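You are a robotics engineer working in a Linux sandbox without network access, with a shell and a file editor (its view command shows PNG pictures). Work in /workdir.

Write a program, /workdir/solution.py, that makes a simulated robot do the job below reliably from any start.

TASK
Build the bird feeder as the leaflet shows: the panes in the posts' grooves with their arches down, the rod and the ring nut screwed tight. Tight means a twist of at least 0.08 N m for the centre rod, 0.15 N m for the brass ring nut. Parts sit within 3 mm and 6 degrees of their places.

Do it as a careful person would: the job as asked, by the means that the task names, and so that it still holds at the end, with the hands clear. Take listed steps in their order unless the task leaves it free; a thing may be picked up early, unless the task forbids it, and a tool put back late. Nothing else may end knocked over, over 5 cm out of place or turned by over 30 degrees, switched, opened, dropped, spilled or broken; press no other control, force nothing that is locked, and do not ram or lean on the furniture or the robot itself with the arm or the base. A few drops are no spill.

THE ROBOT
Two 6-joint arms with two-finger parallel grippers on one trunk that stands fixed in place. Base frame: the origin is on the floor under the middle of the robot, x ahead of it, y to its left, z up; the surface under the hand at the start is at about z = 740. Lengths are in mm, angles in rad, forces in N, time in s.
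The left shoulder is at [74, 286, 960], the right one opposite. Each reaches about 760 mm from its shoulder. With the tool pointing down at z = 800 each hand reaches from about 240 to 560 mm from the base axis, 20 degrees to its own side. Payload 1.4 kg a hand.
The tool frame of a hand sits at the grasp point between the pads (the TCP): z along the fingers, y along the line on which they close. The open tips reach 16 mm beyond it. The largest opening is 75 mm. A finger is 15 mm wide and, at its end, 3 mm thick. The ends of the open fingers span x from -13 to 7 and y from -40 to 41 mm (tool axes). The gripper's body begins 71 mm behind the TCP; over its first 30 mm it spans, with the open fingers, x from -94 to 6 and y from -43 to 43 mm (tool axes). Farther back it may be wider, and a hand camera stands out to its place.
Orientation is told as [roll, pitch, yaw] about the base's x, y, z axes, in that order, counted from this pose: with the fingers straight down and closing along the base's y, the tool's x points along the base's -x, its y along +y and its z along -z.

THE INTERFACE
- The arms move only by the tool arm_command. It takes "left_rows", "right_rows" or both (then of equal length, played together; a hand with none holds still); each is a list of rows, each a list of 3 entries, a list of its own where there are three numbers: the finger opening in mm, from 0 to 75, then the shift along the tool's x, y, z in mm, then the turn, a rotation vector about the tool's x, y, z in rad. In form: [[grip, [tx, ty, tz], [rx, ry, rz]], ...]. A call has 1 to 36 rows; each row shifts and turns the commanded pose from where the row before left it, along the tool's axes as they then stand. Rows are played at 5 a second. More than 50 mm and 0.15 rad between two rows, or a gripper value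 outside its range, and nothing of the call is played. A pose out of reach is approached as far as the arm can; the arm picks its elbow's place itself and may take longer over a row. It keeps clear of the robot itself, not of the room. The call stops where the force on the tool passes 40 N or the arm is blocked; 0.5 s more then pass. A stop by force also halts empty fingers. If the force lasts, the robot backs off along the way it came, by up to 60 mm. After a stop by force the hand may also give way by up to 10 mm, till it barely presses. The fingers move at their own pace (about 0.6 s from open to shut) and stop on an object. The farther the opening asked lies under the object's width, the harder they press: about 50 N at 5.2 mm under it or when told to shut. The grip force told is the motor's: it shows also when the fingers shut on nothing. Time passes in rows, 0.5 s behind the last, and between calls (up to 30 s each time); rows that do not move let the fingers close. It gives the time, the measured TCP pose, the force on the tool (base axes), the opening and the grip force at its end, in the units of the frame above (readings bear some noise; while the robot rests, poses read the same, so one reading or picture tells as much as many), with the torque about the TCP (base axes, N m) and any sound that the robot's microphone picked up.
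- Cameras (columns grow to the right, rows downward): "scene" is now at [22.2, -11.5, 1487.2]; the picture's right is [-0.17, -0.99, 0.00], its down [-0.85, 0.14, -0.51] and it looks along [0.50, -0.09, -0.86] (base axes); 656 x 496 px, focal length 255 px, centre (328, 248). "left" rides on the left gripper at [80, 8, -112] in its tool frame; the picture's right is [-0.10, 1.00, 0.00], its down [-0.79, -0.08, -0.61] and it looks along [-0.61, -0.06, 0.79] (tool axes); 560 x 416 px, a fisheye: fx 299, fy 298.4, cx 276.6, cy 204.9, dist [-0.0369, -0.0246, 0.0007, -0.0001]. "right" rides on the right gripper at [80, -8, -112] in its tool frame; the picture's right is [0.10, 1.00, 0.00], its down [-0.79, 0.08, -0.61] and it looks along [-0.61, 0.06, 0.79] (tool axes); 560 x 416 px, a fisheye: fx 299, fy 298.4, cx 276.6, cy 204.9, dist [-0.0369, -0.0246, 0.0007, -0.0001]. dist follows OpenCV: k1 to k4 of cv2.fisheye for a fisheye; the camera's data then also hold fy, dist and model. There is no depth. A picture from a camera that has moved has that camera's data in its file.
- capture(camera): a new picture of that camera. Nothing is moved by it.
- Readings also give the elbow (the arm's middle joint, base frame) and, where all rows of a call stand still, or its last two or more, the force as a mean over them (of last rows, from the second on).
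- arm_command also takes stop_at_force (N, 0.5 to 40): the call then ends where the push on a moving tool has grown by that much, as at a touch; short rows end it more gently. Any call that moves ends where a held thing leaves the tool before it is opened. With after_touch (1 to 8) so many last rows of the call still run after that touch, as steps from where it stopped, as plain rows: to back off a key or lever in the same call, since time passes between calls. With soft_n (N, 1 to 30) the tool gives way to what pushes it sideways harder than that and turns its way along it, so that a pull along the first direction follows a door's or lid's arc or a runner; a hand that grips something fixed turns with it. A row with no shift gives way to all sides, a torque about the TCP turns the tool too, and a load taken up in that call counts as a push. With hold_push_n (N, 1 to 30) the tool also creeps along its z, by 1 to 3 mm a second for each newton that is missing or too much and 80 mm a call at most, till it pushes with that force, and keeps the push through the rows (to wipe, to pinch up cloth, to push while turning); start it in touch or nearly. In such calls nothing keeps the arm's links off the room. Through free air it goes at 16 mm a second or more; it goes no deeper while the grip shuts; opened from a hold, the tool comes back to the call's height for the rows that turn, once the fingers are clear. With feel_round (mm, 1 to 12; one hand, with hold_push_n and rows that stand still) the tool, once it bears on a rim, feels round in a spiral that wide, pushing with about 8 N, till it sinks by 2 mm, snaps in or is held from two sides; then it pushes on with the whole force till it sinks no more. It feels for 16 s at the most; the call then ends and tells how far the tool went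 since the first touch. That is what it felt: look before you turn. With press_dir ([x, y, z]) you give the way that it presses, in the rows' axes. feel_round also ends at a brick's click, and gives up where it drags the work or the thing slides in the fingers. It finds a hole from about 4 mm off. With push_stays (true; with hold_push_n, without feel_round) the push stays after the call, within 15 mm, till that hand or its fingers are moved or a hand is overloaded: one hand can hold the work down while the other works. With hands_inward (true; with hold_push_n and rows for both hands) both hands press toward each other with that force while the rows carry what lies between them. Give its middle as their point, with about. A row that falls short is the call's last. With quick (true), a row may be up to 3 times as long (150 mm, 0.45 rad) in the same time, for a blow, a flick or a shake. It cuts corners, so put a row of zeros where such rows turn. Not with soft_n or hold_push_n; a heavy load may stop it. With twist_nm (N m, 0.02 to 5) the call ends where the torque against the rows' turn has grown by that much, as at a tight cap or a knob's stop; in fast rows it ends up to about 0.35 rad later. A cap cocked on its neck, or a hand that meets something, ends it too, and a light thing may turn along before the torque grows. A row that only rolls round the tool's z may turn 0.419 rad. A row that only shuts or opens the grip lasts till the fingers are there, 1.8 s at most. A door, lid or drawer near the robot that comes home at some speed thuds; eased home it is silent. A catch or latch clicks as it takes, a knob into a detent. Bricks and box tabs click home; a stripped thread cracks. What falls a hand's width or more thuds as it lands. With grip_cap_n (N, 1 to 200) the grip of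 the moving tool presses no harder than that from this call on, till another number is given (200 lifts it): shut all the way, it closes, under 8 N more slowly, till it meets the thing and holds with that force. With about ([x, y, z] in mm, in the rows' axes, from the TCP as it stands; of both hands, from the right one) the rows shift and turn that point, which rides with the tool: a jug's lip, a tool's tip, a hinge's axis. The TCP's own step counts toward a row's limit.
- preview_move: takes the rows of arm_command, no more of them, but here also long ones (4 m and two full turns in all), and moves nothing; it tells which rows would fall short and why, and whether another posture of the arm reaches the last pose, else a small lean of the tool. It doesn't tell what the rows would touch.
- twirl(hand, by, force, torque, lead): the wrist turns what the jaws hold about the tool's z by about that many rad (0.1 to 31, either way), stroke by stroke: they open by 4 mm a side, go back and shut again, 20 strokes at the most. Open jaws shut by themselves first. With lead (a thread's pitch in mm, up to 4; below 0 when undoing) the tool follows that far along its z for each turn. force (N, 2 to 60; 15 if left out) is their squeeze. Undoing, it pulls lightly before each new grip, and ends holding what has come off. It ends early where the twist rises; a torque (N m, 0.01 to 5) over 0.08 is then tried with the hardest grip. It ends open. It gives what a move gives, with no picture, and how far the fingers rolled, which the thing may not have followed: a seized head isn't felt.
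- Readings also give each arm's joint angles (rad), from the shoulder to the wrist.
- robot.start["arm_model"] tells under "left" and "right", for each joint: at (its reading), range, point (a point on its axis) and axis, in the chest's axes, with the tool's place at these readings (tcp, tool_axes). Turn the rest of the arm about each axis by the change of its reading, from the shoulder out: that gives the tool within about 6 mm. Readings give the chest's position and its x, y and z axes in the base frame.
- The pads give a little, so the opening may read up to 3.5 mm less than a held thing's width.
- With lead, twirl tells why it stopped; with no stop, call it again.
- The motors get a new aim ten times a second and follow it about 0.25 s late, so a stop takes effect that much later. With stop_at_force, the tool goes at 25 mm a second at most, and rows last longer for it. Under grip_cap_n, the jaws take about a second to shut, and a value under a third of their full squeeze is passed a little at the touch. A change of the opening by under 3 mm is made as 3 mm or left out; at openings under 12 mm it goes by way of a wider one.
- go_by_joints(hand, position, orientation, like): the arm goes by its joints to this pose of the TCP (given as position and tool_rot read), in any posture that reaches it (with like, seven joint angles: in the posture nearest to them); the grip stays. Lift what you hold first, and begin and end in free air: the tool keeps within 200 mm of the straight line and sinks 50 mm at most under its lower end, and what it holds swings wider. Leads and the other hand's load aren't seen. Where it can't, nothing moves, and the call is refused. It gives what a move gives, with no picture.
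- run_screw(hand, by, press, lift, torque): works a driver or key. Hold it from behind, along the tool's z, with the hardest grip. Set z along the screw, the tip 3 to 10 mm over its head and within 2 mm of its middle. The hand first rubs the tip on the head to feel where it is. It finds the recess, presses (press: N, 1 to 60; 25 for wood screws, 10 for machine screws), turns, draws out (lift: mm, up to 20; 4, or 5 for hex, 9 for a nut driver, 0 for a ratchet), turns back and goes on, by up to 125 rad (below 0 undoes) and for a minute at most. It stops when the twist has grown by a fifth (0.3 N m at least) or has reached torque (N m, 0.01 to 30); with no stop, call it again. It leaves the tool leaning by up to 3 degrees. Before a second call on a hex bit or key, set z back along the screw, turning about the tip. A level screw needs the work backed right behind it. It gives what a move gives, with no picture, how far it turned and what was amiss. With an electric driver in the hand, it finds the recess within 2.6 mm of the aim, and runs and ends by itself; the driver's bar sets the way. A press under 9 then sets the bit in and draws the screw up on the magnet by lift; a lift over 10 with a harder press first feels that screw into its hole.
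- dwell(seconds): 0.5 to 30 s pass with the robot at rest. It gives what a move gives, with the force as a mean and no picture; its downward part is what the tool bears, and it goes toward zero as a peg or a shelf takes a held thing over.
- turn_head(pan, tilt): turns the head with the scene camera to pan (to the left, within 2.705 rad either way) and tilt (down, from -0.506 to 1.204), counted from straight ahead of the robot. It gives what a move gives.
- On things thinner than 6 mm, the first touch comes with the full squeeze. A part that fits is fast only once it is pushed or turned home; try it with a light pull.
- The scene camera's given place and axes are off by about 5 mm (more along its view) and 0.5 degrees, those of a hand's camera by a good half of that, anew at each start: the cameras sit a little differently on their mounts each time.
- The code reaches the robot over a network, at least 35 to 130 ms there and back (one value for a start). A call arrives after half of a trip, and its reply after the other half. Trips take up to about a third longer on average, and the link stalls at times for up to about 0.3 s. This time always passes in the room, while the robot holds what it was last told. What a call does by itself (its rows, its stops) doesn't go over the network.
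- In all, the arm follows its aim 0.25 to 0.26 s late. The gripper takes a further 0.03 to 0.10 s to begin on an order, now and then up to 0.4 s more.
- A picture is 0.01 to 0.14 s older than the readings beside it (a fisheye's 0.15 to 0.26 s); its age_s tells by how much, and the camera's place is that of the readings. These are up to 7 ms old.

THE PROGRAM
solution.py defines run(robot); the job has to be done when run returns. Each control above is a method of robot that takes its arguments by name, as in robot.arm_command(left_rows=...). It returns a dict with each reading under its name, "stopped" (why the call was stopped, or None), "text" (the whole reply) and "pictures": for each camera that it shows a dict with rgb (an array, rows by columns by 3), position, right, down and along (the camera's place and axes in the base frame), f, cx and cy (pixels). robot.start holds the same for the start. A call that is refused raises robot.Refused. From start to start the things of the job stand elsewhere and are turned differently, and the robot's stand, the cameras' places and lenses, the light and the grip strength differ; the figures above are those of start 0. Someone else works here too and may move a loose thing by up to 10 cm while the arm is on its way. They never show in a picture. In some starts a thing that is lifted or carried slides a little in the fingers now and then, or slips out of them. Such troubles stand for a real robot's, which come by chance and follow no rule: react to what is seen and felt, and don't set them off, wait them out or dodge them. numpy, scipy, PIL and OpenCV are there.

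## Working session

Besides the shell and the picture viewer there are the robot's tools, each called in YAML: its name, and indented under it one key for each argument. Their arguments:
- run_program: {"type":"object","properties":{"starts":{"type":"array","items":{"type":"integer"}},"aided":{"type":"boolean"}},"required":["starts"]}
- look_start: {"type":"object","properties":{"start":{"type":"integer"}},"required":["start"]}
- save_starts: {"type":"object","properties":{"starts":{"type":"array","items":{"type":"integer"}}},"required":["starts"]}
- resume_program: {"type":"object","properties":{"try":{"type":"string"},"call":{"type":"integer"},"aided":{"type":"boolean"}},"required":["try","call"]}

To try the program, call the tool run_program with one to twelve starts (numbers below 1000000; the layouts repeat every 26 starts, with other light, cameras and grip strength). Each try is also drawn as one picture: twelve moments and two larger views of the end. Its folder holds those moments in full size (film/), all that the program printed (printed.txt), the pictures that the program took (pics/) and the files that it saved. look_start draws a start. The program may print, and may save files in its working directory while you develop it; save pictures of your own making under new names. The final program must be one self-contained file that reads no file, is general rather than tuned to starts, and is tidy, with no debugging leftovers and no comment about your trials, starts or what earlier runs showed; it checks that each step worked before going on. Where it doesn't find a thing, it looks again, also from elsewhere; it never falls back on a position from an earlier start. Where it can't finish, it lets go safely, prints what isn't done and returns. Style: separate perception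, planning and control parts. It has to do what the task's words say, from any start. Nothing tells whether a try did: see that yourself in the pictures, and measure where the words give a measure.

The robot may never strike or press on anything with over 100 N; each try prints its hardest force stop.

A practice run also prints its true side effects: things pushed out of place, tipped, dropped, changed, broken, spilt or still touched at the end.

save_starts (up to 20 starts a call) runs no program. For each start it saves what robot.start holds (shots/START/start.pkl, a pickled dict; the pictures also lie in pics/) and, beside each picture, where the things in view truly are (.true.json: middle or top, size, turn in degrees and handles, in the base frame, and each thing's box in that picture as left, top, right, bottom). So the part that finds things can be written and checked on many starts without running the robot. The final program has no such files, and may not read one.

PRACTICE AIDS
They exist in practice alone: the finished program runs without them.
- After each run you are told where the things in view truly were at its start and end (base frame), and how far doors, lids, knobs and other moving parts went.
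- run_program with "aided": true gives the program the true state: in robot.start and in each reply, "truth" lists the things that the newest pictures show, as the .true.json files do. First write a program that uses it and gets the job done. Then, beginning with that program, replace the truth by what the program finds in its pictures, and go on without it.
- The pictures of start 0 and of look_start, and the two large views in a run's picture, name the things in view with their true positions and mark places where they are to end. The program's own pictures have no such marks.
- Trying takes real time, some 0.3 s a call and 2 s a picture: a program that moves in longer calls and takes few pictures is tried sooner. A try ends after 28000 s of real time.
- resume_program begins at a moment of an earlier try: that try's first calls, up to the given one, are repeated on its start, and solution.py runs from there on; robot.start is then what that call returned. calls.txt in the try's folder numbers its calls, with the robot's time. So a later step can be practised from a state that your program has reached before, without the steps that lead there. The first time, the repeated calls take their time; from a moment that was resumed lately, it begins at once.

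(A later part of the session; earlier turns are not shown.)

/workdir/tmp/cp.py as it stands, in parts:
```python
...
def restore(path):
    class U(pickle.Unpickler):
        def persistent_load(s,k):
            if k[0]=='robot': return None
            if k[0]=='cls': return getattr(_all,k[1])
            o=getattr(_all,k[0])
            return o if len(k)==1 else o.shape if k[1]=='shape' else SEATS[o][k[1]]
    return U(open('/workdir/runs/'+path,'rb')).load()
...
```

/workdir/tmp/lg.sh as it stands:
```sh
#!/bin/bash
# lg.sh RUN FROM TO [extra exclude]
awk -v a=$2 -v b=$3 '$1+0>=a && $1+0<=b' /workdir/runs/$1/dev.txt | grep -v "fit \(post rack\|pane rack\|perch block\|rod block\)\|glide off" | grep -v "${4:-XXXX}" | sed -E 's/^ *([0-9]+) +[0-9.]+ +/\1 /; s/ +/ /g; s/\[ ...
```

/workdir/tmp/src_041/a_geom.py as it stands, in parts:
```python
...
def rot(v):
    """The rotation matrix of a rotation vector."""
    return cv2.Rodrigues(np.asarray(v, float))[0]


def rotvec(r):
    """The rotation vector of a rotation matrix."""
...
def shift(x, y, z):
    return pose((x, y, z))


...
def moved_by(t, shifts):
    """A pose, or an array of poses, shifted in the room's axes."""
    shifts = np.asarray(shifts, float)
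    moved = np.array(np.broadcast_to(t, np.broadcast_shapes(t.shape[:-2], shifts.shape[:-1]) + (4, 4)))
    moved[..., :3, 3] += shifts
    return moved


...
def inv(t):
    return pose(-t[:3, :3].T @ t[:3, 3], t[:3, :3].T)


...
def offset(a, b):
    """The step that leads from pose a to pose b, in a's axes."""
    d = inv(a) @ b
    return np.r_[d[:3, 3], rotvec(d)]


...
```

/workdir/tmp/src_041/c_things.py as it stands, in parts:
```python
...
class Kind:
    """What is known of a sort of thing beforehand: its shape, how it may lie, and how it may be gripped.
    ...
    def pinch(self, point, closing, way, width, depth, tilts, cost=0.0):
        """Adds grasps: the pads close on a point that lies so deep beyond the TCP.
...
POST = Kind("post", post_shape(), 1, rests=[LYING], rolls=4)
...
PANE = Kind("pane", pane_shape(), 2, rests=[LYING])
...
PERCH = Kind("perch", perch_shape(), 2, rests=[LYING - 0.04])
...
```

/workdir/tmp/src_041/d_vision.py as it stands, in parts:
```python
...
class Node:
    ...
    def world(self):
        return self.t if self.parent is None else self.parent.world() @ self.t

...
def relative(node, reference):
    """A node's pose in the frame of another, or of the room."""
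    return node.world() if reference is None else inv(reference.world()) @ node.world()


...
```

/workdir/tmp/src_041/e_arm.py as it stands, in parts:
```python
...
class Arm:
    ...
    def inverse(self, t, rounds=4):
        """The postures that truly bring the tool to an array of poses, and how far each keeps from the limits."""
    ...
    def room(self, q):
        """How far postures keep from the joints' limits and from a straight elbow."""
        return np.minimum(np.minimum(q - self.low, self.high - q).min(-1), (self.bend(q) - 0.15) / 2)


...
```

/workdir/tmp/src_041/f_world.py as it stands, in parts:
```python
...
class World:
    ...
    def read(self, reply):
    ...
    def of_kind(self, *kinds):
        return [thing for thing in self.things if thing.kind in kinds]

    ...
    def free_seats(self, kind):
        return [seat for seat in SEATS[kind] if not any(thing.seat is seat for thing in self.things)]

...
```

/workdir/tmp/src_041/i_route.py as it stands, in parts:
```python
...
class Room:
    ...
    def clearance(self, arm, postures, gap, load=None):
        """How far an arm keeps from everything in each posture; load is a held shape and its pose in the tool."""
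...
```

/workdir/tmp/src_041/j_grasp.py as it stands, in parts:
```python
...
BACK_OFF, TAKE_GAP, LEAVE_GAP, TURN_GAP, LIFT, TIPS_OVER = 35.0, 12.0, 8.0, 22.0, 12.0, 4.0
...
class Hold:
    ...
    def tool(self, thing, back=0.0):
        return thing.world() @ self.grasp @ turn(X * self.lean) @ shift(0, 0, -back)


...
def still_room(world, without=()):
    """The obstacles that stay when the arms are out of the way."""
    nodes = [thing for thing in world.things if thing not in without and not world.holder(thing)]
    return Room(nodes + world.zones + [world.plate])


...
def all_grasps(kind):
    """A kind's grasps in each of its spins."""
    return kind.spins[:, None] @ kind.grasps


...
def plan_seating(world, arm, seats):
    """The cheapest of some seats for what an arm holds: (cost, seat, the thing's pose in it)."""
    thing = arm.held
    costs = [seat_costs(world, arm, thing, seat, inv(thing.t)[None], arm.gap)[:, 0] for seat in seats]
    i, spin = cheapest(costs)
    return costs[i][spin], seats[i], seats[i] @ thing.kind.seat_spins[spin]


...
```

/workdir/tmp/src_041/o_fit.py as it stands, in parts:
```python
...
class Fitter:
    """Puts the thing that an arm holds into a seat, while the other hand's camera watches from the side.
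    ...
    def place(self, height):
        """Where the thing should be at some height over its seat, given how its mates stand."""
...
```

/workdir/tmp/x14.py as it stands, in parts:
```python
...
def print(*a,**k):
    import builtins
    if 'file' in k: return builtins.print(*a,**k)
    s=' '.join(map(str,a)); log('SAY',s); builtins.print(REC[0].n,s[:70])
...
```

View /workdir/tmp/o.png

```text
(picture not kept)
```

```bash
cd /workdir/tmp; cat > h5.py <<'E'
import glob,re
for run in sorted(glob.glob('/workdir/runs/03[248]_start*')+glob.glob('/workdir/runs/04[01]_start*')):
    try: T=open(run+'/dev.txt').read().split('\n')
    except: continue
    for i,l in enumerate(T):
        if 'TROUBLE' in l and ('pane sticks' in l or 'pushes a post' in l or "pane doesn't" in l or 'seat is out' in l):
            last=[x for x in T[max(0,i-12):i] if 'descend' in x or 'align' in x]
            nxt=[re.sub(r'^ *\d+ +[\d.]+ +SAY ','',x)[:34] for x in T[i+2:i+260] if 'SAY' in x][:2]
            print(run[-12:],l.split()[0],l.split('TROUBLE')[1][:36],'|',last[-1].split(None,2)[2] if last else '','|',nxt)
E
python3 h5.py; cat > h6.py <<'E'
from cp import *
job=restore('041_start147/cp1051.pkl'); W=job.world
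print([(a.name,a.held and a.held.name) for a in W.arms])
for p in W.of_kind(POST): print(p.seat is not None,relative(p,W.base)[:3,3].round(1),rotvec((inv(p.seat)@relative(p,W.base))[:3,:3]).round(3))
for arm in W.arms:
    if arm.held:
        print(inv(arm.held.t).round(2))
        for seat in W.free_seats(PANE):
            cost,s,goal=plan_seating(W,arm,[seat]); f=Fitter(job.hands,arm,s,goal)
            q,m=arm.inverse([f.tool(PANE.entry+LIFT*k) for k in (2.5,2,1.5,1)])
            q1,m1=arm.inverse([f.tool(PANE.entry+LIFT*k) for k in (2.5,2,1.5,1)],1)
            print(seat[:3,3],cost,m.round(3),m1.round(3),q[-1].round(2),offset(goal,f.place(0)).round(3),offset(goal@shift(0,0,120),f.place(120)).round(3))
E
OMP_NUM_THREADS=1 python3 h6.py; ./lg.sh 041_start147 992 1051 "fit.\? \|READY\|rival" | head -60
```

```text
/032_start40 450  the pane doesn't come onto its line |  | ["Trying again: the pane doesn't com"]
/032_start40 572  the pane sticks on its way down | descend 1.00 | ['Trying again: the pane sticks on i']
/032_start41 475  the pane sticks on its way down | descend 1.00 | ['Trying again: the pane sticks on i']
/034_start44 500  the pane doesn't sit in its place |  | ["Trying again: the pane doesn't sit"]
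/034_start44 547  the pane doesn't sit in its place |  | ["Trying again: the pane doesn't sit"]
/034_start44 616  the pane doesn't sit in its place |  | ["Trying again: the pane doesn't sit"]
/034_start44 722  the pane doesn't sit in its place |  | ['Trying again: the right arm stoppe', 'Trying again: the right arm stoppe']
/034_start62 571  the pane pushes a post aside | descend 45 | ['Trying again: the pane pushes a po']
040_start118 583  the pane pushes a post aside | descend 45 | ['Trying again: the pane pushes a po']
041_start147 507  the pane sticks on its way down | descend 0.00 | ['Trying again: the pane sticks on i', 'A post has tipped over.']
041_start147 668  the pane sticks on its way down | descend 45 | ['Trying again: the pane sticks on i', 'Trying again: the right arm stoppe']
041_start147 749  the seat is out of the right arm's  |  | ['Trying again: the seat is out of t', 'Trying again: the seat is out of t']
041_start147 764  the seat is out of the right arm's  |  | ['Trying again: the seat is out of t', 'Trying again: the right arm stoppe']
041_start147 996  the seat is out of the left arm's r |  | ['Trying again: the seat is out of t', 'Trying again: the pane sticks on i']
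041_start147 1034  the pane sticks on its way down | descend 45 | ['Trying again: the pane sticks on i', '<run_path>.Trouble: the seat is ou']
041_start147 1050  the seat is out of the left arm's r |  | ['<run_path>.Trouble: the seat is ou', 'calls 1056 sim 2155 wait 4470 cpu ']
[('left', 'pane'), ('right', None)]
True [-45.1  45.3  23.6] [ 0.    -0.     0.136]
True [44.1 45.1 24.5] [ 0.    -0.004  0.017]
True [ 44.9 -45.3  24.6] [-0.    -0.001  0.07 ]
True [-44.9 -45.   24.5] [-0.001  0.    -0.107]
[[ -0.72   0.     0.69 -14.33]
 [  0.     1.    -0.     0.11]
 [ -0.69  -0.    -0.72 100.76]
 [  0.     0.     0.     1.  ]]
[ 0. 45. 25.] 0.7363291973579117 [-0.251 -0.227 -0.204 -0.18 ] [-0.253 -0.229 -0.206 -0.182] [1.66 0.25 1.56 1.72 2.16 2.2 ] [-213.46    19.536    0.       0.       0.       0.436] [-213.664   19.604    0.       0.       0.       0.438]
[-45.   0.  25.] 0.7569817572777763 [0.261 0.284 0.307 0.331] [0.259 0.282 0.306 0.329] [ 1.53 -0.24  2.04  1.21  2.27  1.42] [ -19.572 -213.988    0.       0.       0.       1.532] [ -19.591 -213.959    0.       0.       0.       1.533]
992 grip (0,200.00) left tcp[498.8 0.1 999.1] gap1.9 F 55.0 M 0.0 -0.1 spring -0.05
992 let_go right 26.10
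993 grip (34.10) right tcp[524.7 -79.7 942.3] gap33.8 F 0.0 M 0.07 -0.01 spring -0.06
995 approach
996 TROUBLE the seat is out of the left arm's reach
997 SAY Trying again: the seat is out of the left arm's reach
997 advance
997 review
997 inspect (post,post,post,post,pane,pane,cup,cup)
1010 INSPECT -> ()
1010 install (pane,pane)
1010 bring pane ([0 45 25],[-45 0 25])
1010 approach
1015 -> None h 136.9 err[-4.43 -0.52][3 35 5] bias[0 0 0]
1015 descend 117.50
1016 -> None h 115.1 err[-1.39 -0.02][7 7 -2] bias[0.8 0 0 ]
1016 align 102.50 [0 0]
1028 -> None h 101.7 err[-0.74 0.16][0 -2 -4] bias[0.9 -0.8 1.1]
1028 check_hold
1028 SHOWN pane 0.87
1028 probe 100.00
1031 -> True h 94.1 err[0.24 1.22][2 -3 -3] bias[0.9 -0.8 1.1]
1031 run_in_grooves
1031 descend 90.00
1032 -> None h 91.3 err[0.16 0.54][1 -3 -2] bias[0.8 -1.2 1.1]
1033 descend 45
1034 TROUBLE the pane sticks on its way down
1035 SAY Trying again: the pane sticks on its way down
1035 advance
1035 review
1035 inspect (post,post,post,post,pane,pane,cup,cup)
1049 INSPECT -> ()
1049 install (pane,pane)
1049 bring pane ([0 45 25],[-45 0 25])
1049 approach
1050 TROUBLE the seat is out of the left arm's reach
1051 Traceback (most recent call last):
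1051 SAY <run_path>.Trouble: the seat is out of the left arm's reach ['2 x pane']
1051 CHECKPOINT failed
1051 put_down left [312.7 318.3 754.6]
```

```bash
cd /workdir/tmp; cat > h7.py <<'E'
from cp import *
job=restore('041_start151/cp0758.pkl'); W=job.world
th=[t for t in W.of_kind(PERCH) if t.seat is None][0]; room=still_room(W,[th])
K=Kind('x',PERCH.shape,2)
meta=[]
for along in (-35,35):
  for height,width in ((-7,6),(4,10.3)):
    for roll in np.arange(0,6.28,0.2618):
      for depth in (12,14):
        tl=np.arange(-1.35,1.36,.15); K.pinch((along,0,height),rot(Z*roll)@X,rot(Z*roll)@Y,width,depth,tl); meta+=[(along,height,round(roll,2),depth,round(t,2)) for t in tl]
G=all_grasps(K).reshape(-1,4,4); wd=np.tile(K.widths,2); T=th.world()@G; meta=meta*2; print(len(G))
for arm in W.arms:
    st=[T,T@shift(0,0,-35),moved_by(T,12*Z)]
    q,m=arm.inverse(st,1); ok=np.flatnonzero(m.min(0)>0.03)
    cl=np.array([room.clearance(arm,s[ok],wd[ok]+12) for s in q])
    print(arm.name,len(ok),(cl.min(0)>0).sum())
    for i in np.argsort(-cl.min(0))[:16:2]: j=ok[i]; print(arm.name,meta[j],T[j,:3,2].round(2),T[j,:3,1].round(2),m[:,j].round(2),cl[:,i].round(1))
E
OMP_NUM_THREADS=1 python3 h7.py
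```

```text
7296
left 1212 0
left (-35, 4, np.float64(3.4), 14, np.float64(1.05)) [ 0.4  -0.12 -0.91] [ 0.26  0.97 -0.01] [0.19 0.2  0.21] [-4.1 -4.3 -3.9]
left (35, 4, np.float64(0.26), 12, np.float64(1.05)) [ 0.4  -0.12 -0.91] [ 0.26  0.97 -0.01] [0.19 0.2  0.21] [-5.2 -4.8 -4.2]
left (35, -7, np.float64(4.71), 12, np.float64(0.9)) [-0.07 -0.61 -0.79] [ 1.    0.   -0.09] [0.37 0.39 0.39] [-5.2 -5.6 -5.2]
left (35, 4, np.float64(4.45), 12, np.float64(1.05)) [ 0.05 -0.47 -0.88] [ 0.96  0.26 -0.09] [0.4  0.4  0.41] [-5.7 -4.7 -4.2]
left (35, -7, np.float64(1.57), 14, np.float64(0.3)) [-0.02 -0.95 -0.3 ] [ 1.    0.   -0.09] [0.12 0.26 0.12] [-5.8 11.  -5.8]
left (35, -7, np.float64(4.45), 12, np.float64(1.2)) [ 0.01 -0.34 -0.94] [ 0.96  0.26 -0.09] [0.57 0.59 0.59] [-4.3 -3.7 -5.9]
left (-35, -7, np.float64(2.09), 12, np.float64(0.9)) [-0.38 -0.53 -0.76] [ 0.86 -0.5  -0.08] [0.63 0.54 0.63] [-5.3 -5.9 -4. ]
left (35, -7, np.float64(0.26), 12, np.float64(1.05)) [ 0.4  -0.12 -0.91] [ 0.26  0.97 -0.01] [0.21 0.23 0.24] [-5.9 -3.1 -5.9]
right 1636 0
right (-35, 4, np.float64(4.45), 14, np.float64(0.45)) [-0.27  0.87 -0.4 ] [-0.96 -0.26  0.09] [0.38 0.38 0.39] [-4.8 -0.2 -4.6]
right (-35, -7, np.float64(3.14), 14, np.float64(1.05)) [ 0.42  0.01 -0.91] [-0.    1.    0.01] [0.51 0.5  0.5 ] [-4.9 -1.7 -4.9]
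right (-35, 4, np.float64(3.4), 14, np.float64(1.05)) [ 0.4  -0.12 -0.91] [ 0.26  0.97 -0.01] [0.44 0.41 0.43] [-4.8 -5.3 -4.5]
right (35, -7, np.float64(1.31), 12, np.float64(0.45)) [-0.27  0.87 -0.4 ] [-0.96 -0.26  0.09] [0.39 0.38 0.39] [-5.4 -2.  -5.4]
right (-35, 4, np.float64(4.19), 12, np.float64(0.6)) [-0.46  0.72 -0.52] [-0.86 -0.5   0.07] [0.52 0.51 0.52] [-5.1 -5.9 -4.6]
right (35, -7, np.float64(1.31), 14, np.float64(0.45)) [-0.27  0.87 -0.4 ] [-0.96 -0.26  0.09] [0.39 0.39 0.39] [-5.7 -1.3 -6. ]
right (35, 4, np.float64(3.4), 14, np.float64(1.35)) [-0.3   0.07 -0.95] [-0.26 -0.97  0.01] [0.3  0.28 0.3 ] [-6.  -4.2 -5.2]
right (-35, -7, np.float64(0.26), 14, np.float64(1.35)) [-0.3   0.07 -0.95] [-0.26 -0.97  0.01] [0.3  0.27 0.3 ] [-6.3 -5.8 -6.2]
```

```bash
cd /workdir; wc -l src/*; cat src/o_fit.py
```

```text
   160 src/a_geom.py
   156 src/b_shape.py
    54 src/c_robot.py
   355 src/c_things.py
   231 src/d_vision.py
   182 src/e_arm.py
   257 src/f_world.py
   276 src/g_find.py
   192 src/h_lost.py
   221 src/i_route.py
   408 src/j_grasp.py
    82 src/k_site.py
   119 src/m_drive.py
   292 src/n_skills.py
   360 src/o_fit.py
   290 src/p_job.py
  3635 total


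# ======================================================================================================================
# Control: fitting and screwing
# ======================================================================================================================

class Fitter:
    """Puts the thing that an arm holds into a seat, while the other hand's camera watches from the side.

    goal is the thing's pose in the seat, in the base's frame.
    """

    HOVER, MOST_BIAS = 2.5, vec(8, 8, 8, 0.04, 0.04, 0.04)
    RISES, WIND_UPS = (5, 12, 18, 18, 13, 8, 4, 1.5, 0), (0, 0, 1, 0.5, 0, 0, 0, 0, 0)
    TRIES = [(0, 0), (0, 0), (0, 0), (0, 1), (0, -1), (1, 0), (-1, 0)]
    JOSTLE, UNSEATED = vec(0.4, 0.4, 0, 0.001, 0.001, 0.03), vec(3, 3, 5, 0.08, 0.08, 0.08)

    def __init__(self, hands, arm, seat, goal):
        self.hands, self.world, self.driver = hands, hands.world, hands.driver
        self.arm, self.onlookers, self.thing, self.kind = arm, [arm], arm.held, arm.held.kind
        self.seat, self.goal, self.bias, self.shown = seat, goal, np.zeros(6), 0.0
        self.mates = [mate for mate in self.world.of_kind(self.kind.mate)
                      if mate.seat is not None and norm((mate.seat - goal)[:2, 3]) < 70]

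    def place(self, height):
        """Where the thing should be at some height over its seat, given how its mates stand."""
        t = self.goal @ shift(0, 0, height)
        if not self.mates:
            return t
        drawn = np.array([mate.seat[:3, 3] - t[:3, 3] for mate in self.mates]) * (1, 1, 0)
        moves = np.array([(mate.t - mate.seat) @ (0, 0, min(t[2, 3] - FLOOR, mate.shape.high[2]), 1)
                          for mate in self.mates])[:, :3] * (1, 1, 0)
        return moved_by(spun(t, t[:3, 3], cross(drawn, moves)[:, 2].sum() / ((drawn ** 2).sum() + 1)), moves.mean(0))

    def tool(self, height):
        return self.world.base.world() @ self.place(height) @ step(self.bias) @ inv(self.thing.t)

    def height(self):
        return relative(self.thing, self.world.base)[2, 3] - self.goal[2, 3]

    def error(self, height):
        return offset(self.place(height), relative(self.thing, self.world.base))

    def miss(self, height, aside):
        """How far the thing is off its line, in units of its play."""
        error = self.error(height)
        across = np.abs(error[:2] - aside) + (0, self.kind.span * abs(error[5]))
        return max((across / self.kind.play).max(), abs(error[2]) / 1.5)

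    def take_in(self, view):
        if self.arm.held:
            self.world.measure_held(view, self.thing)
            self.shown = max(self.shown, self.world.try_fit(view, self.thing).share)
        if self.kind.mate is POST:
            self.world.check_posts(view)
        for mate in self.mates:
            self.world.measure(view, mate)
        if self.arm.held and set(self.mates) & set(self.world.tipped()):
            raise Trouble("a post has tipped over")

    def sight(self):
        for arm in self.onlookers:
            self.take_in(self.hands.glance(arm)[0])

    def post_witness(self):
        """Sets the other hand's camera, if there is room, where it sees best what the last onlooker sees worst."""
        world, arm, witness, last = self.world, self.arm, self.world.other(self.arm), self.onlookers[-1]
        entry = carry(world.base.world() @ self.goal, Z * (self.kind.catches[0] + self.kind.shape.low[2]))
        depth = unit((entry - last.camera.world()[:3, 3] - 100 * (last is arm) * arm.tool.world()[:3, 0]) * (1, 1, 0))
        low = self.tool(self.kind.fall)
        lowered = [node for tool in (low, low @ shift(0, 0, -BACK_OFF)) for node in
                   arm_nodes(arm, arm.inverse(tool)[0], 60)]

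        def wish(postures, sight):
            return travel(postures, witness.q) / 3000 + 1.5 * (sight @ depth) ** 2 + 1.5 * np.abs(sight[:, 2] + 0.35)

        ignoring = [self.thing, world.base] + self.mates
        for point, more in ((entry, []), (entry + 20 * Z, arm.fingers)):
            with contextlib.suppress(Trouble):
                distance = 170 + 0.5 * self.thing.shape.radius
                view = self.hands.look_at(witness, point, distance, ignoring + more, wish, lowered)[0]
                break
        else:
            return self.hands.park(witness) if last is arm else None
        self.onlookers = [arm, witness]
        self.take_in(view)

    def approach(self):
        self.hands.make_room(self.arm)
        postures, margins = self.arm.inverse([self.tool(self.kind.entry + LIFT * share) for share in (2.5, 2, 1.5, 1)])
        if margins[-1] < 0:
            raise Trouble("the seat is out of the %s arm's reach" % self.arm.name)
        self.driver.go(self.arm, postures[np.argmax(margins >= min(margins[-1], 0.04))])
        self.take_in(self.hands.glance(self.arm)[0])
        self.world.estimate.doubt(self.thing, 0.2 * World.SLIP, axes=inv(self.thing.t))
        self.post_witness()

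    def align(self, height, aside):
        """Comes down to a height again and again, till the readings and then the pictures show the thing on its line."""
        for count in range(9):
            self.driver.sink(self.arm, [self.tool(height + rise) for rise in self.RISES], self.WIND_UPS)
            if self.miss(height, aside) < 1 + 0.1 * count or count % 4 == 3:
                self.sight()
                if self.miss(height, aside) < 1.1 + 0.1 * count:
                    return
            error = self.error(height) - np.r_[aside, 0, 0, 0, 0]
            self.bias = np.clip(self.bias - (0.9 if count == 0 else 0.6) * error, -self.MOST_BIAS, self.MOST_BIAS)
        if self.miss(height, aside) > 4:
            raise Trouble("the %s doesn't come onto its line" % self.thing.name)

    def check_hold(self):
        """Makes sure that the thing has shown plainly in some view; else it isn't held as it is thought to be."""
        if self.shown < (0.45 if self.kind in (CUP, NUT) else 0.6) - 0.08 * self.thing.misses:
            self.hands.distrust(self.thing)
            self.thing.astray = True
            raise Trouble("the %s doesn't show as it is thought to be held" % self.thing.name)

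    def probe(self, catch):
        """Goes on down in short steps; tells whether the thing got past a height at which it may catch."""
        for depth in (1.5, 4.0) if self.kind.thread else (1.5, 4.0, 6.5):
            self.driver.sink(self.arm, [self.tool(catch - depth)])
            if self.height() > catch - depth + 2.6:
                return False
        return True

    def stir(self, catch, radius):
        """Slides the thing round in a small circle on what it has caught on; tells whether it then goes on down."""
        tool, middle = self.tool(catch - 4), self.thing.world()[:3, 3]
        swing = radius / max(self.kind.span, 30) if self.kind.span else 0.0
        tools = [moved_by(spun(tool, middle, swing * math.sin(2 * a)), radius * vec(math.cos(a), math.sin(a), 0))
                 for a in np.linspace(0, 2 * PI, 13)]
        self.driver.follow(self.arm, self.arm.inverse([tool] + tools + [tool])[0], 1.5)
        self.driver.sink(self.arm, [self.tool(catch - 5)])
        return self.height() < catch - 2

    def work_in(self, catch):
        """Stirs the thing in ever wider circles, unless that would upset the posts; tells whether it went on down."""
        return self.kind.mate is not POST and any(self.stir(catch, radius) for radius in (1.0, 1.8, 2.6))

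    def get_past(self, catch):
        """Goes down past a height at which the thing may catch; tells whether it did."""
        if self.height() > catch + self.HOVER + 4:
            self.descend(catch + self.HOVER)
        return self.probe(catch) or self.work_in(catch)

    def descend(self, height):
        """Goes down the line to a height, minding how far the thing is off it and how far the arm lags."""
        while self.height() > height + 1:
            before = self.height()
            goal = max(height, before - 30)
            self.driver.sink(self.arm, [self.tool(h) for h in np.linspace(before, goal, int((before - goal) / 6) + 2)[1:]])
            lag, moved = self.height() - goal, before - self.height() > 0.7
            if lag > (9 if moved else 4) and not self.work_in(self.height()):
                raise Trouble("the %s sticks on its way down" % self.thing.name)
            self.bias[:3] -= np.r_[np.clip(0.6 * self.error(goal)[:2], -1, 1), np.clip(self.height() - goal - 2, 0, 3)]
            if goal == height and lag < (2.5 if moved else 4):
                return

    def run_in_grooves(self):
        """Rocks a pane that has just entered, so that both posts take its edges, and sees halfway down that they did."""
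        self.descend(POST_LENGTH - 10)
        tool, across = self.tool(POST_LENGTH - 10), self.thing.world()[:3, 1]
        self.driver.follow(self.arm, self.arm.inverse(moved_by(tool, np.outer((0, 2.2, -2.2, 1.5, -1.5, 0), across)))[0], 1.5)
        self.descend(45)
        views = [self.hands.glance(arm)[0] for arm in self.onlookers]
        for post in self.mates:
            axis = cross(Z, unit(post.t[:3, 3] - self.goal[:3, 3])) @ post.t[:3, :3]
            leaning = [post.t @ turn(axis * angle) for angle in (0.04, 0.06, 0.08)]
            if sum(self.world.rival(view, post, leaning)[0] for view in views) > 24:
                raise Trouble("the pane pushes a post aside")

    def lower(self):
        kind = self.kind
        self.descend(kind.hover + self.HOVER + self.RISES[0] + 10)
        for count, aside in enumerate(self.TRIES):
            self.align(kind.hover + self.HOVER, 1.3 * kind.play * aside)
            self.check_hold()
            if all(self.get_past(catch) for catch in kind.catches):
                if kind is PANE:
                    self.run_in_grooves()
                self.descend(kind.fall)
                if not kind.fall:
                    self.driver.sink(self.arm, [self.tool(-2.5)])
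                return
            self.world.estimate.doubt(self.thing, 0.05 * World.SLIP, axes=inv(self.thing.t))
            for mate in self.mates:
                self.world.estimate.doubt(mate, self.JOSTLE)
            self.driver.glide(self.arm, moved_by(self.arm.tool.world(), (kind.hover + 8 - self.height()) * Z), 8)
            self.sight()
            if count == 1 and self.arm.held:
                self.world.estimate.doubt(self.thing, World.SLIP * (0.2, 1, 0.2, 1, 0.2, 1), axes=inv(self.thing.t))
                self.post_witness()
        raise Trouble("the %s doesn't go in" % self.thing.name)

    def withdraw(self):
        """Takes the thing straight up and out again, if it is still held."""
        if self.arm.held:
            rise = max(self.kind.entry + LIFT - self.height(), 0)
            self.driver.glide(self.arm, moved_by(self.arm.tool.world(), rise * Z), 8)
            for mate in self.mates:
                self.world.estimate.doubt(mate, self.JOSTLE)
            if self.kind is ROD:
                self.sound()

    def sound(self):
        """Feels for the floor beside the stud with the rod's end, as pictures hardly show how far it has slid."""
        self.bias, aside = np.zeros(6), 18 * unit((self.arm.foot - self.thing.middle()) * (1, 1, 0))
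        above = moved_by(self.tool(self.height() + LIFT), aside)
        self.driver.glide(self.arm, moved_by(above, -aside), 8)
        self.driver.glide(self.arm, above, 8)
        for height in np.arange(self.height() - 4, -16, -4):
            self.driver.sink(self.arm, [moved_by(self.tool(height), aside)])
            if self.height() > height + 5:
                self.thing.t = self.thing.t @ shift(0, 0, -self.height())
                break
        self.driver.glide(self.arm, above, 8)

    def views(self):
        """Yields views of the thing: from where the cameras are, then from other sides."""
        for arm in self.onlookers[::-1]:
            yield self.hands.glance(arm)[0]
        with contextlib.suppress(Trouble):
            for view, _ in self.hands.look_round(self.arm, self.thing, [150 + self.kind.shape.radius] * 2):
                yield view

    def leave(self):
        """Lets go and sees whether the thing has come to sit in its seat."""
        world, thing, votes = self.world, self.thing, []
        self.arm.held = None
        world.stand(thing, world.base, self.goal, self.kind.entry, 0.008)
        self.hands.let_go(self.arm, self.arm.gap + 1)
        world.estimate.doubt(world.base, (0.4, 0.4, 0, 0, 0, 0.003))
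        for mate in self.mates:
            world.estimate.doubt(mate, self.JOSTLE)
        for view in self.views():
            too_high = world.rival(view, thing, moved_by(thing.t, np.outer((4, 7, 10), Z)))[0] > 15
            votes.append(-1 if too_high else int(world.measure(view, thing, 0.4)))
            self.take_in(view)
            if len(votes) >= len(self.onlookers) and sum(votes) > 0:
                break
        else:
            world.estimate.doubt(thing, self.UNSEATED)
            thing.astray = True
            self.hands.find(thing, self.arm)
        if not world.sits(thing, self.seat):
            raise Trouble("the %s doesn't sit in its place" % thing.name)
        thing.seat = self.seat


class Screwer:
    """Screws a thing tight that a fitter has set on its thread; the fingers' squeeze limits the twist."""

    PITCH, PUSH, DRAWN = 1.1, vec(0, 0, -4), vec(12, 12, 0, 0, 0, 0.12)

    def __init__(self, hands, thing):
        self.hands, self.world, self.driver = hands, hands.world, hands.driver
        self.thing, self.thread, self.seat = thing, thing.kind.thread, SEATS[thing.kind][0]
        self.mark = next((roof for roof in self.world.of_kind(ROOF) if roof.seat is not None), self.world.base)

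    def on_thread(self):
        """Whether the thing stands on its thread; nowhere else does the nut stay upright as high as the ridge."""
        way, lean = self.world.misfit(self.thing, self.seat)
        aloft = self.thing.kind is NUT and abs(way[2]) < 12 and lean < 0.25
        return self.thing.started and (aloft or (norm(way[:2]) < 5 and lean < 0.1))

    def mount(self):
        """Takes the thing to stand on its thread, as high and as turned as it is thought to be."""
        t = relative(self.thing, self.world.base)
        self.world.stand(self.thing, self.world.base, flat(0, 0, t[2, 3], yaw_of(t)), self.thing.kind.entry, 0.004)

    def start(self, t):
        """Makes a first stroke with the hold that brought the thing to pose t on the base, and lets go."""
        thing, world = self.thing, self.world
        arm = world.holder(thing)
        with contextlib.suppress(Trouble):
            self.hands.park(world.other(arm))
        tool = world.base.world() @ t @ inv(thing.t)
        postures = plan_stroke(room_for(world, arm), arm, thing, tool, arm.gap + LEAVE_GAP, 0.031)
        thing.started = True
        with contextlib.suppress(Trouble):
            self.driver.follow(arm, postures, 30, self.PUSH)
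            self.driver.follow(arm, postures[[-1, -1]], 30)
        self.mount()
        arm.held = None
        self.hands.let_go(arm, arm.gap + 1, TAKE_GAP)

    def find_feeder(self, arm):
        """Looks round for the feeder, which the hand may have drawn along."""
        world = self.world
        world.estimate.doubt(world.base, self.DRAWN)
        for _, marks in self.hands.look_round(arm, world.base, (300, 260, 300, 340), above=70):
            if self.mark in marks:
                return
            world.estimate.doubt(world.base, self.DRAWN)

    def centre(self, hold):
        """Sets the open fingers round the thing, after a look at it and at the feeder."""
        world, arm, thing = self.world, hold.arm, self.thing
        view, marks = self.hands.glance(arm)
        if self.mark not in marks:
            world.estimate.doubt(world.base, World.NUDGE)
            if self.mark not in world.take_bearings(view, arm):
                self.hands.let_go(arm, hold.width, TURN_GAP)
                self.find_feeder(arm)
                raise Trouble("the feeder has moved")
        world.measure(view, thing)
        tool = moved_by(world.base.world() @ hold.grasp, (thing.t[2, 3] * Z))
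        if norm((arm.tool.world() - tool)[:3, 3]) > 2:
            self.driver.glide_freely(arm, tool, 10)
        return tool

    def stroke(self, hold, postures):
        """Turns the thing once and goes back; gives the twist that the wrist is relieved of as the fingers open.

        It shows both in the torque reading and in how far the wrist springs forward.
        """
        arm, driver = hold.arm, self.driver
        driver.grip(arm, 0)
        if abs(arm.gap - hold.width) > 4:
            self.hands.distrust(self.thing)
            self.hands.let_go(arm, hold.width, TURN_GAP)
            raise Trouble("the fingers shut to %.0f mm on the %s" % (arm.gap, self.thing.name))
        driver.follow(arm, postures, 49)
        wound, before = driver.twist(arm), arm.reading
        driver.grip(arm, hold.width + TURN_GAP)
        twist = (wound - driver.twist(arm) + offset(before, arm.reading)[5] * arm.STIFFNESS[5]) / 2
        driver.follow(arm, postures[::-1], 49)
        return twist

    def tight(self, twists):
        """Whether the thing is down and the last strokes' twist is enough; a mean of few readings has to be higher."""
        firm = any(len(twists) >= count and np.mean(twists[-count:]) > self.thread.twist + extra
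                   for count, extra in ((2, 0.06), (3, 0.03), (7, 0.01)))
        return firm and self.thing.t[2, 3] < self.seat[2, 3] + 1

    def tighten(self):
        world, thing = self.world, self.thing
        self.mount()
        hold = plan_screwing(world, thing)
        hold.grasp = turn(Z * yaw_of(thing.t)) @ hold.grasp
        arm, twists, turned = hold.arm, [], 0.0
        self.hands.make_room(arm)
        self.hands.ready(arm, hold.width + TURN_GAP)
        self.driver.go(arm, posture_for(arm, backed_off(arm, world.base.world() @ shift(*thing.t[:3, 3]) @ hold.grasp)))
        while not self.tight(twists):
            tool, room = self.centre(hold), room_for(world, arm, [thing])
            postures = plan_stroke(room, arm, thing, tool, hold.width + TURN_GAP, STROKE_MARGIN)
            if turned > 85 or len(postures) < 4:
                self.hands.let_go(arm, hold.width, TURN_GAP)
                raise Trouble("the %s doesn't get tight" % thing.name)
            # The twist that is left at a stroke's end varies with where it ends.
            postures = postures[:len(postures) - min(sum(np.less(twists, self.thread.twist)) % 7, len(postures) // 4)]
            twists.append(self.stroke(hold, postures))
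            angle = STROKE_STEP * (len(postures) - 1)
            turned += angle
            height = max(thing.t[2, 3] - self.PITCH * angle / (2 * PI), self.seat[2, 3])
            thing.t = flat(*thing.t[:2, 3], height, yaw_of(thing.t) - angle)
            world.estimate.doubt(thing, (0, 0, 0.3, 0, 0, 0.2))
        self.hands.let_go(arm, hold.width, TURN_GAP)
        thing.seat = self.seat
```

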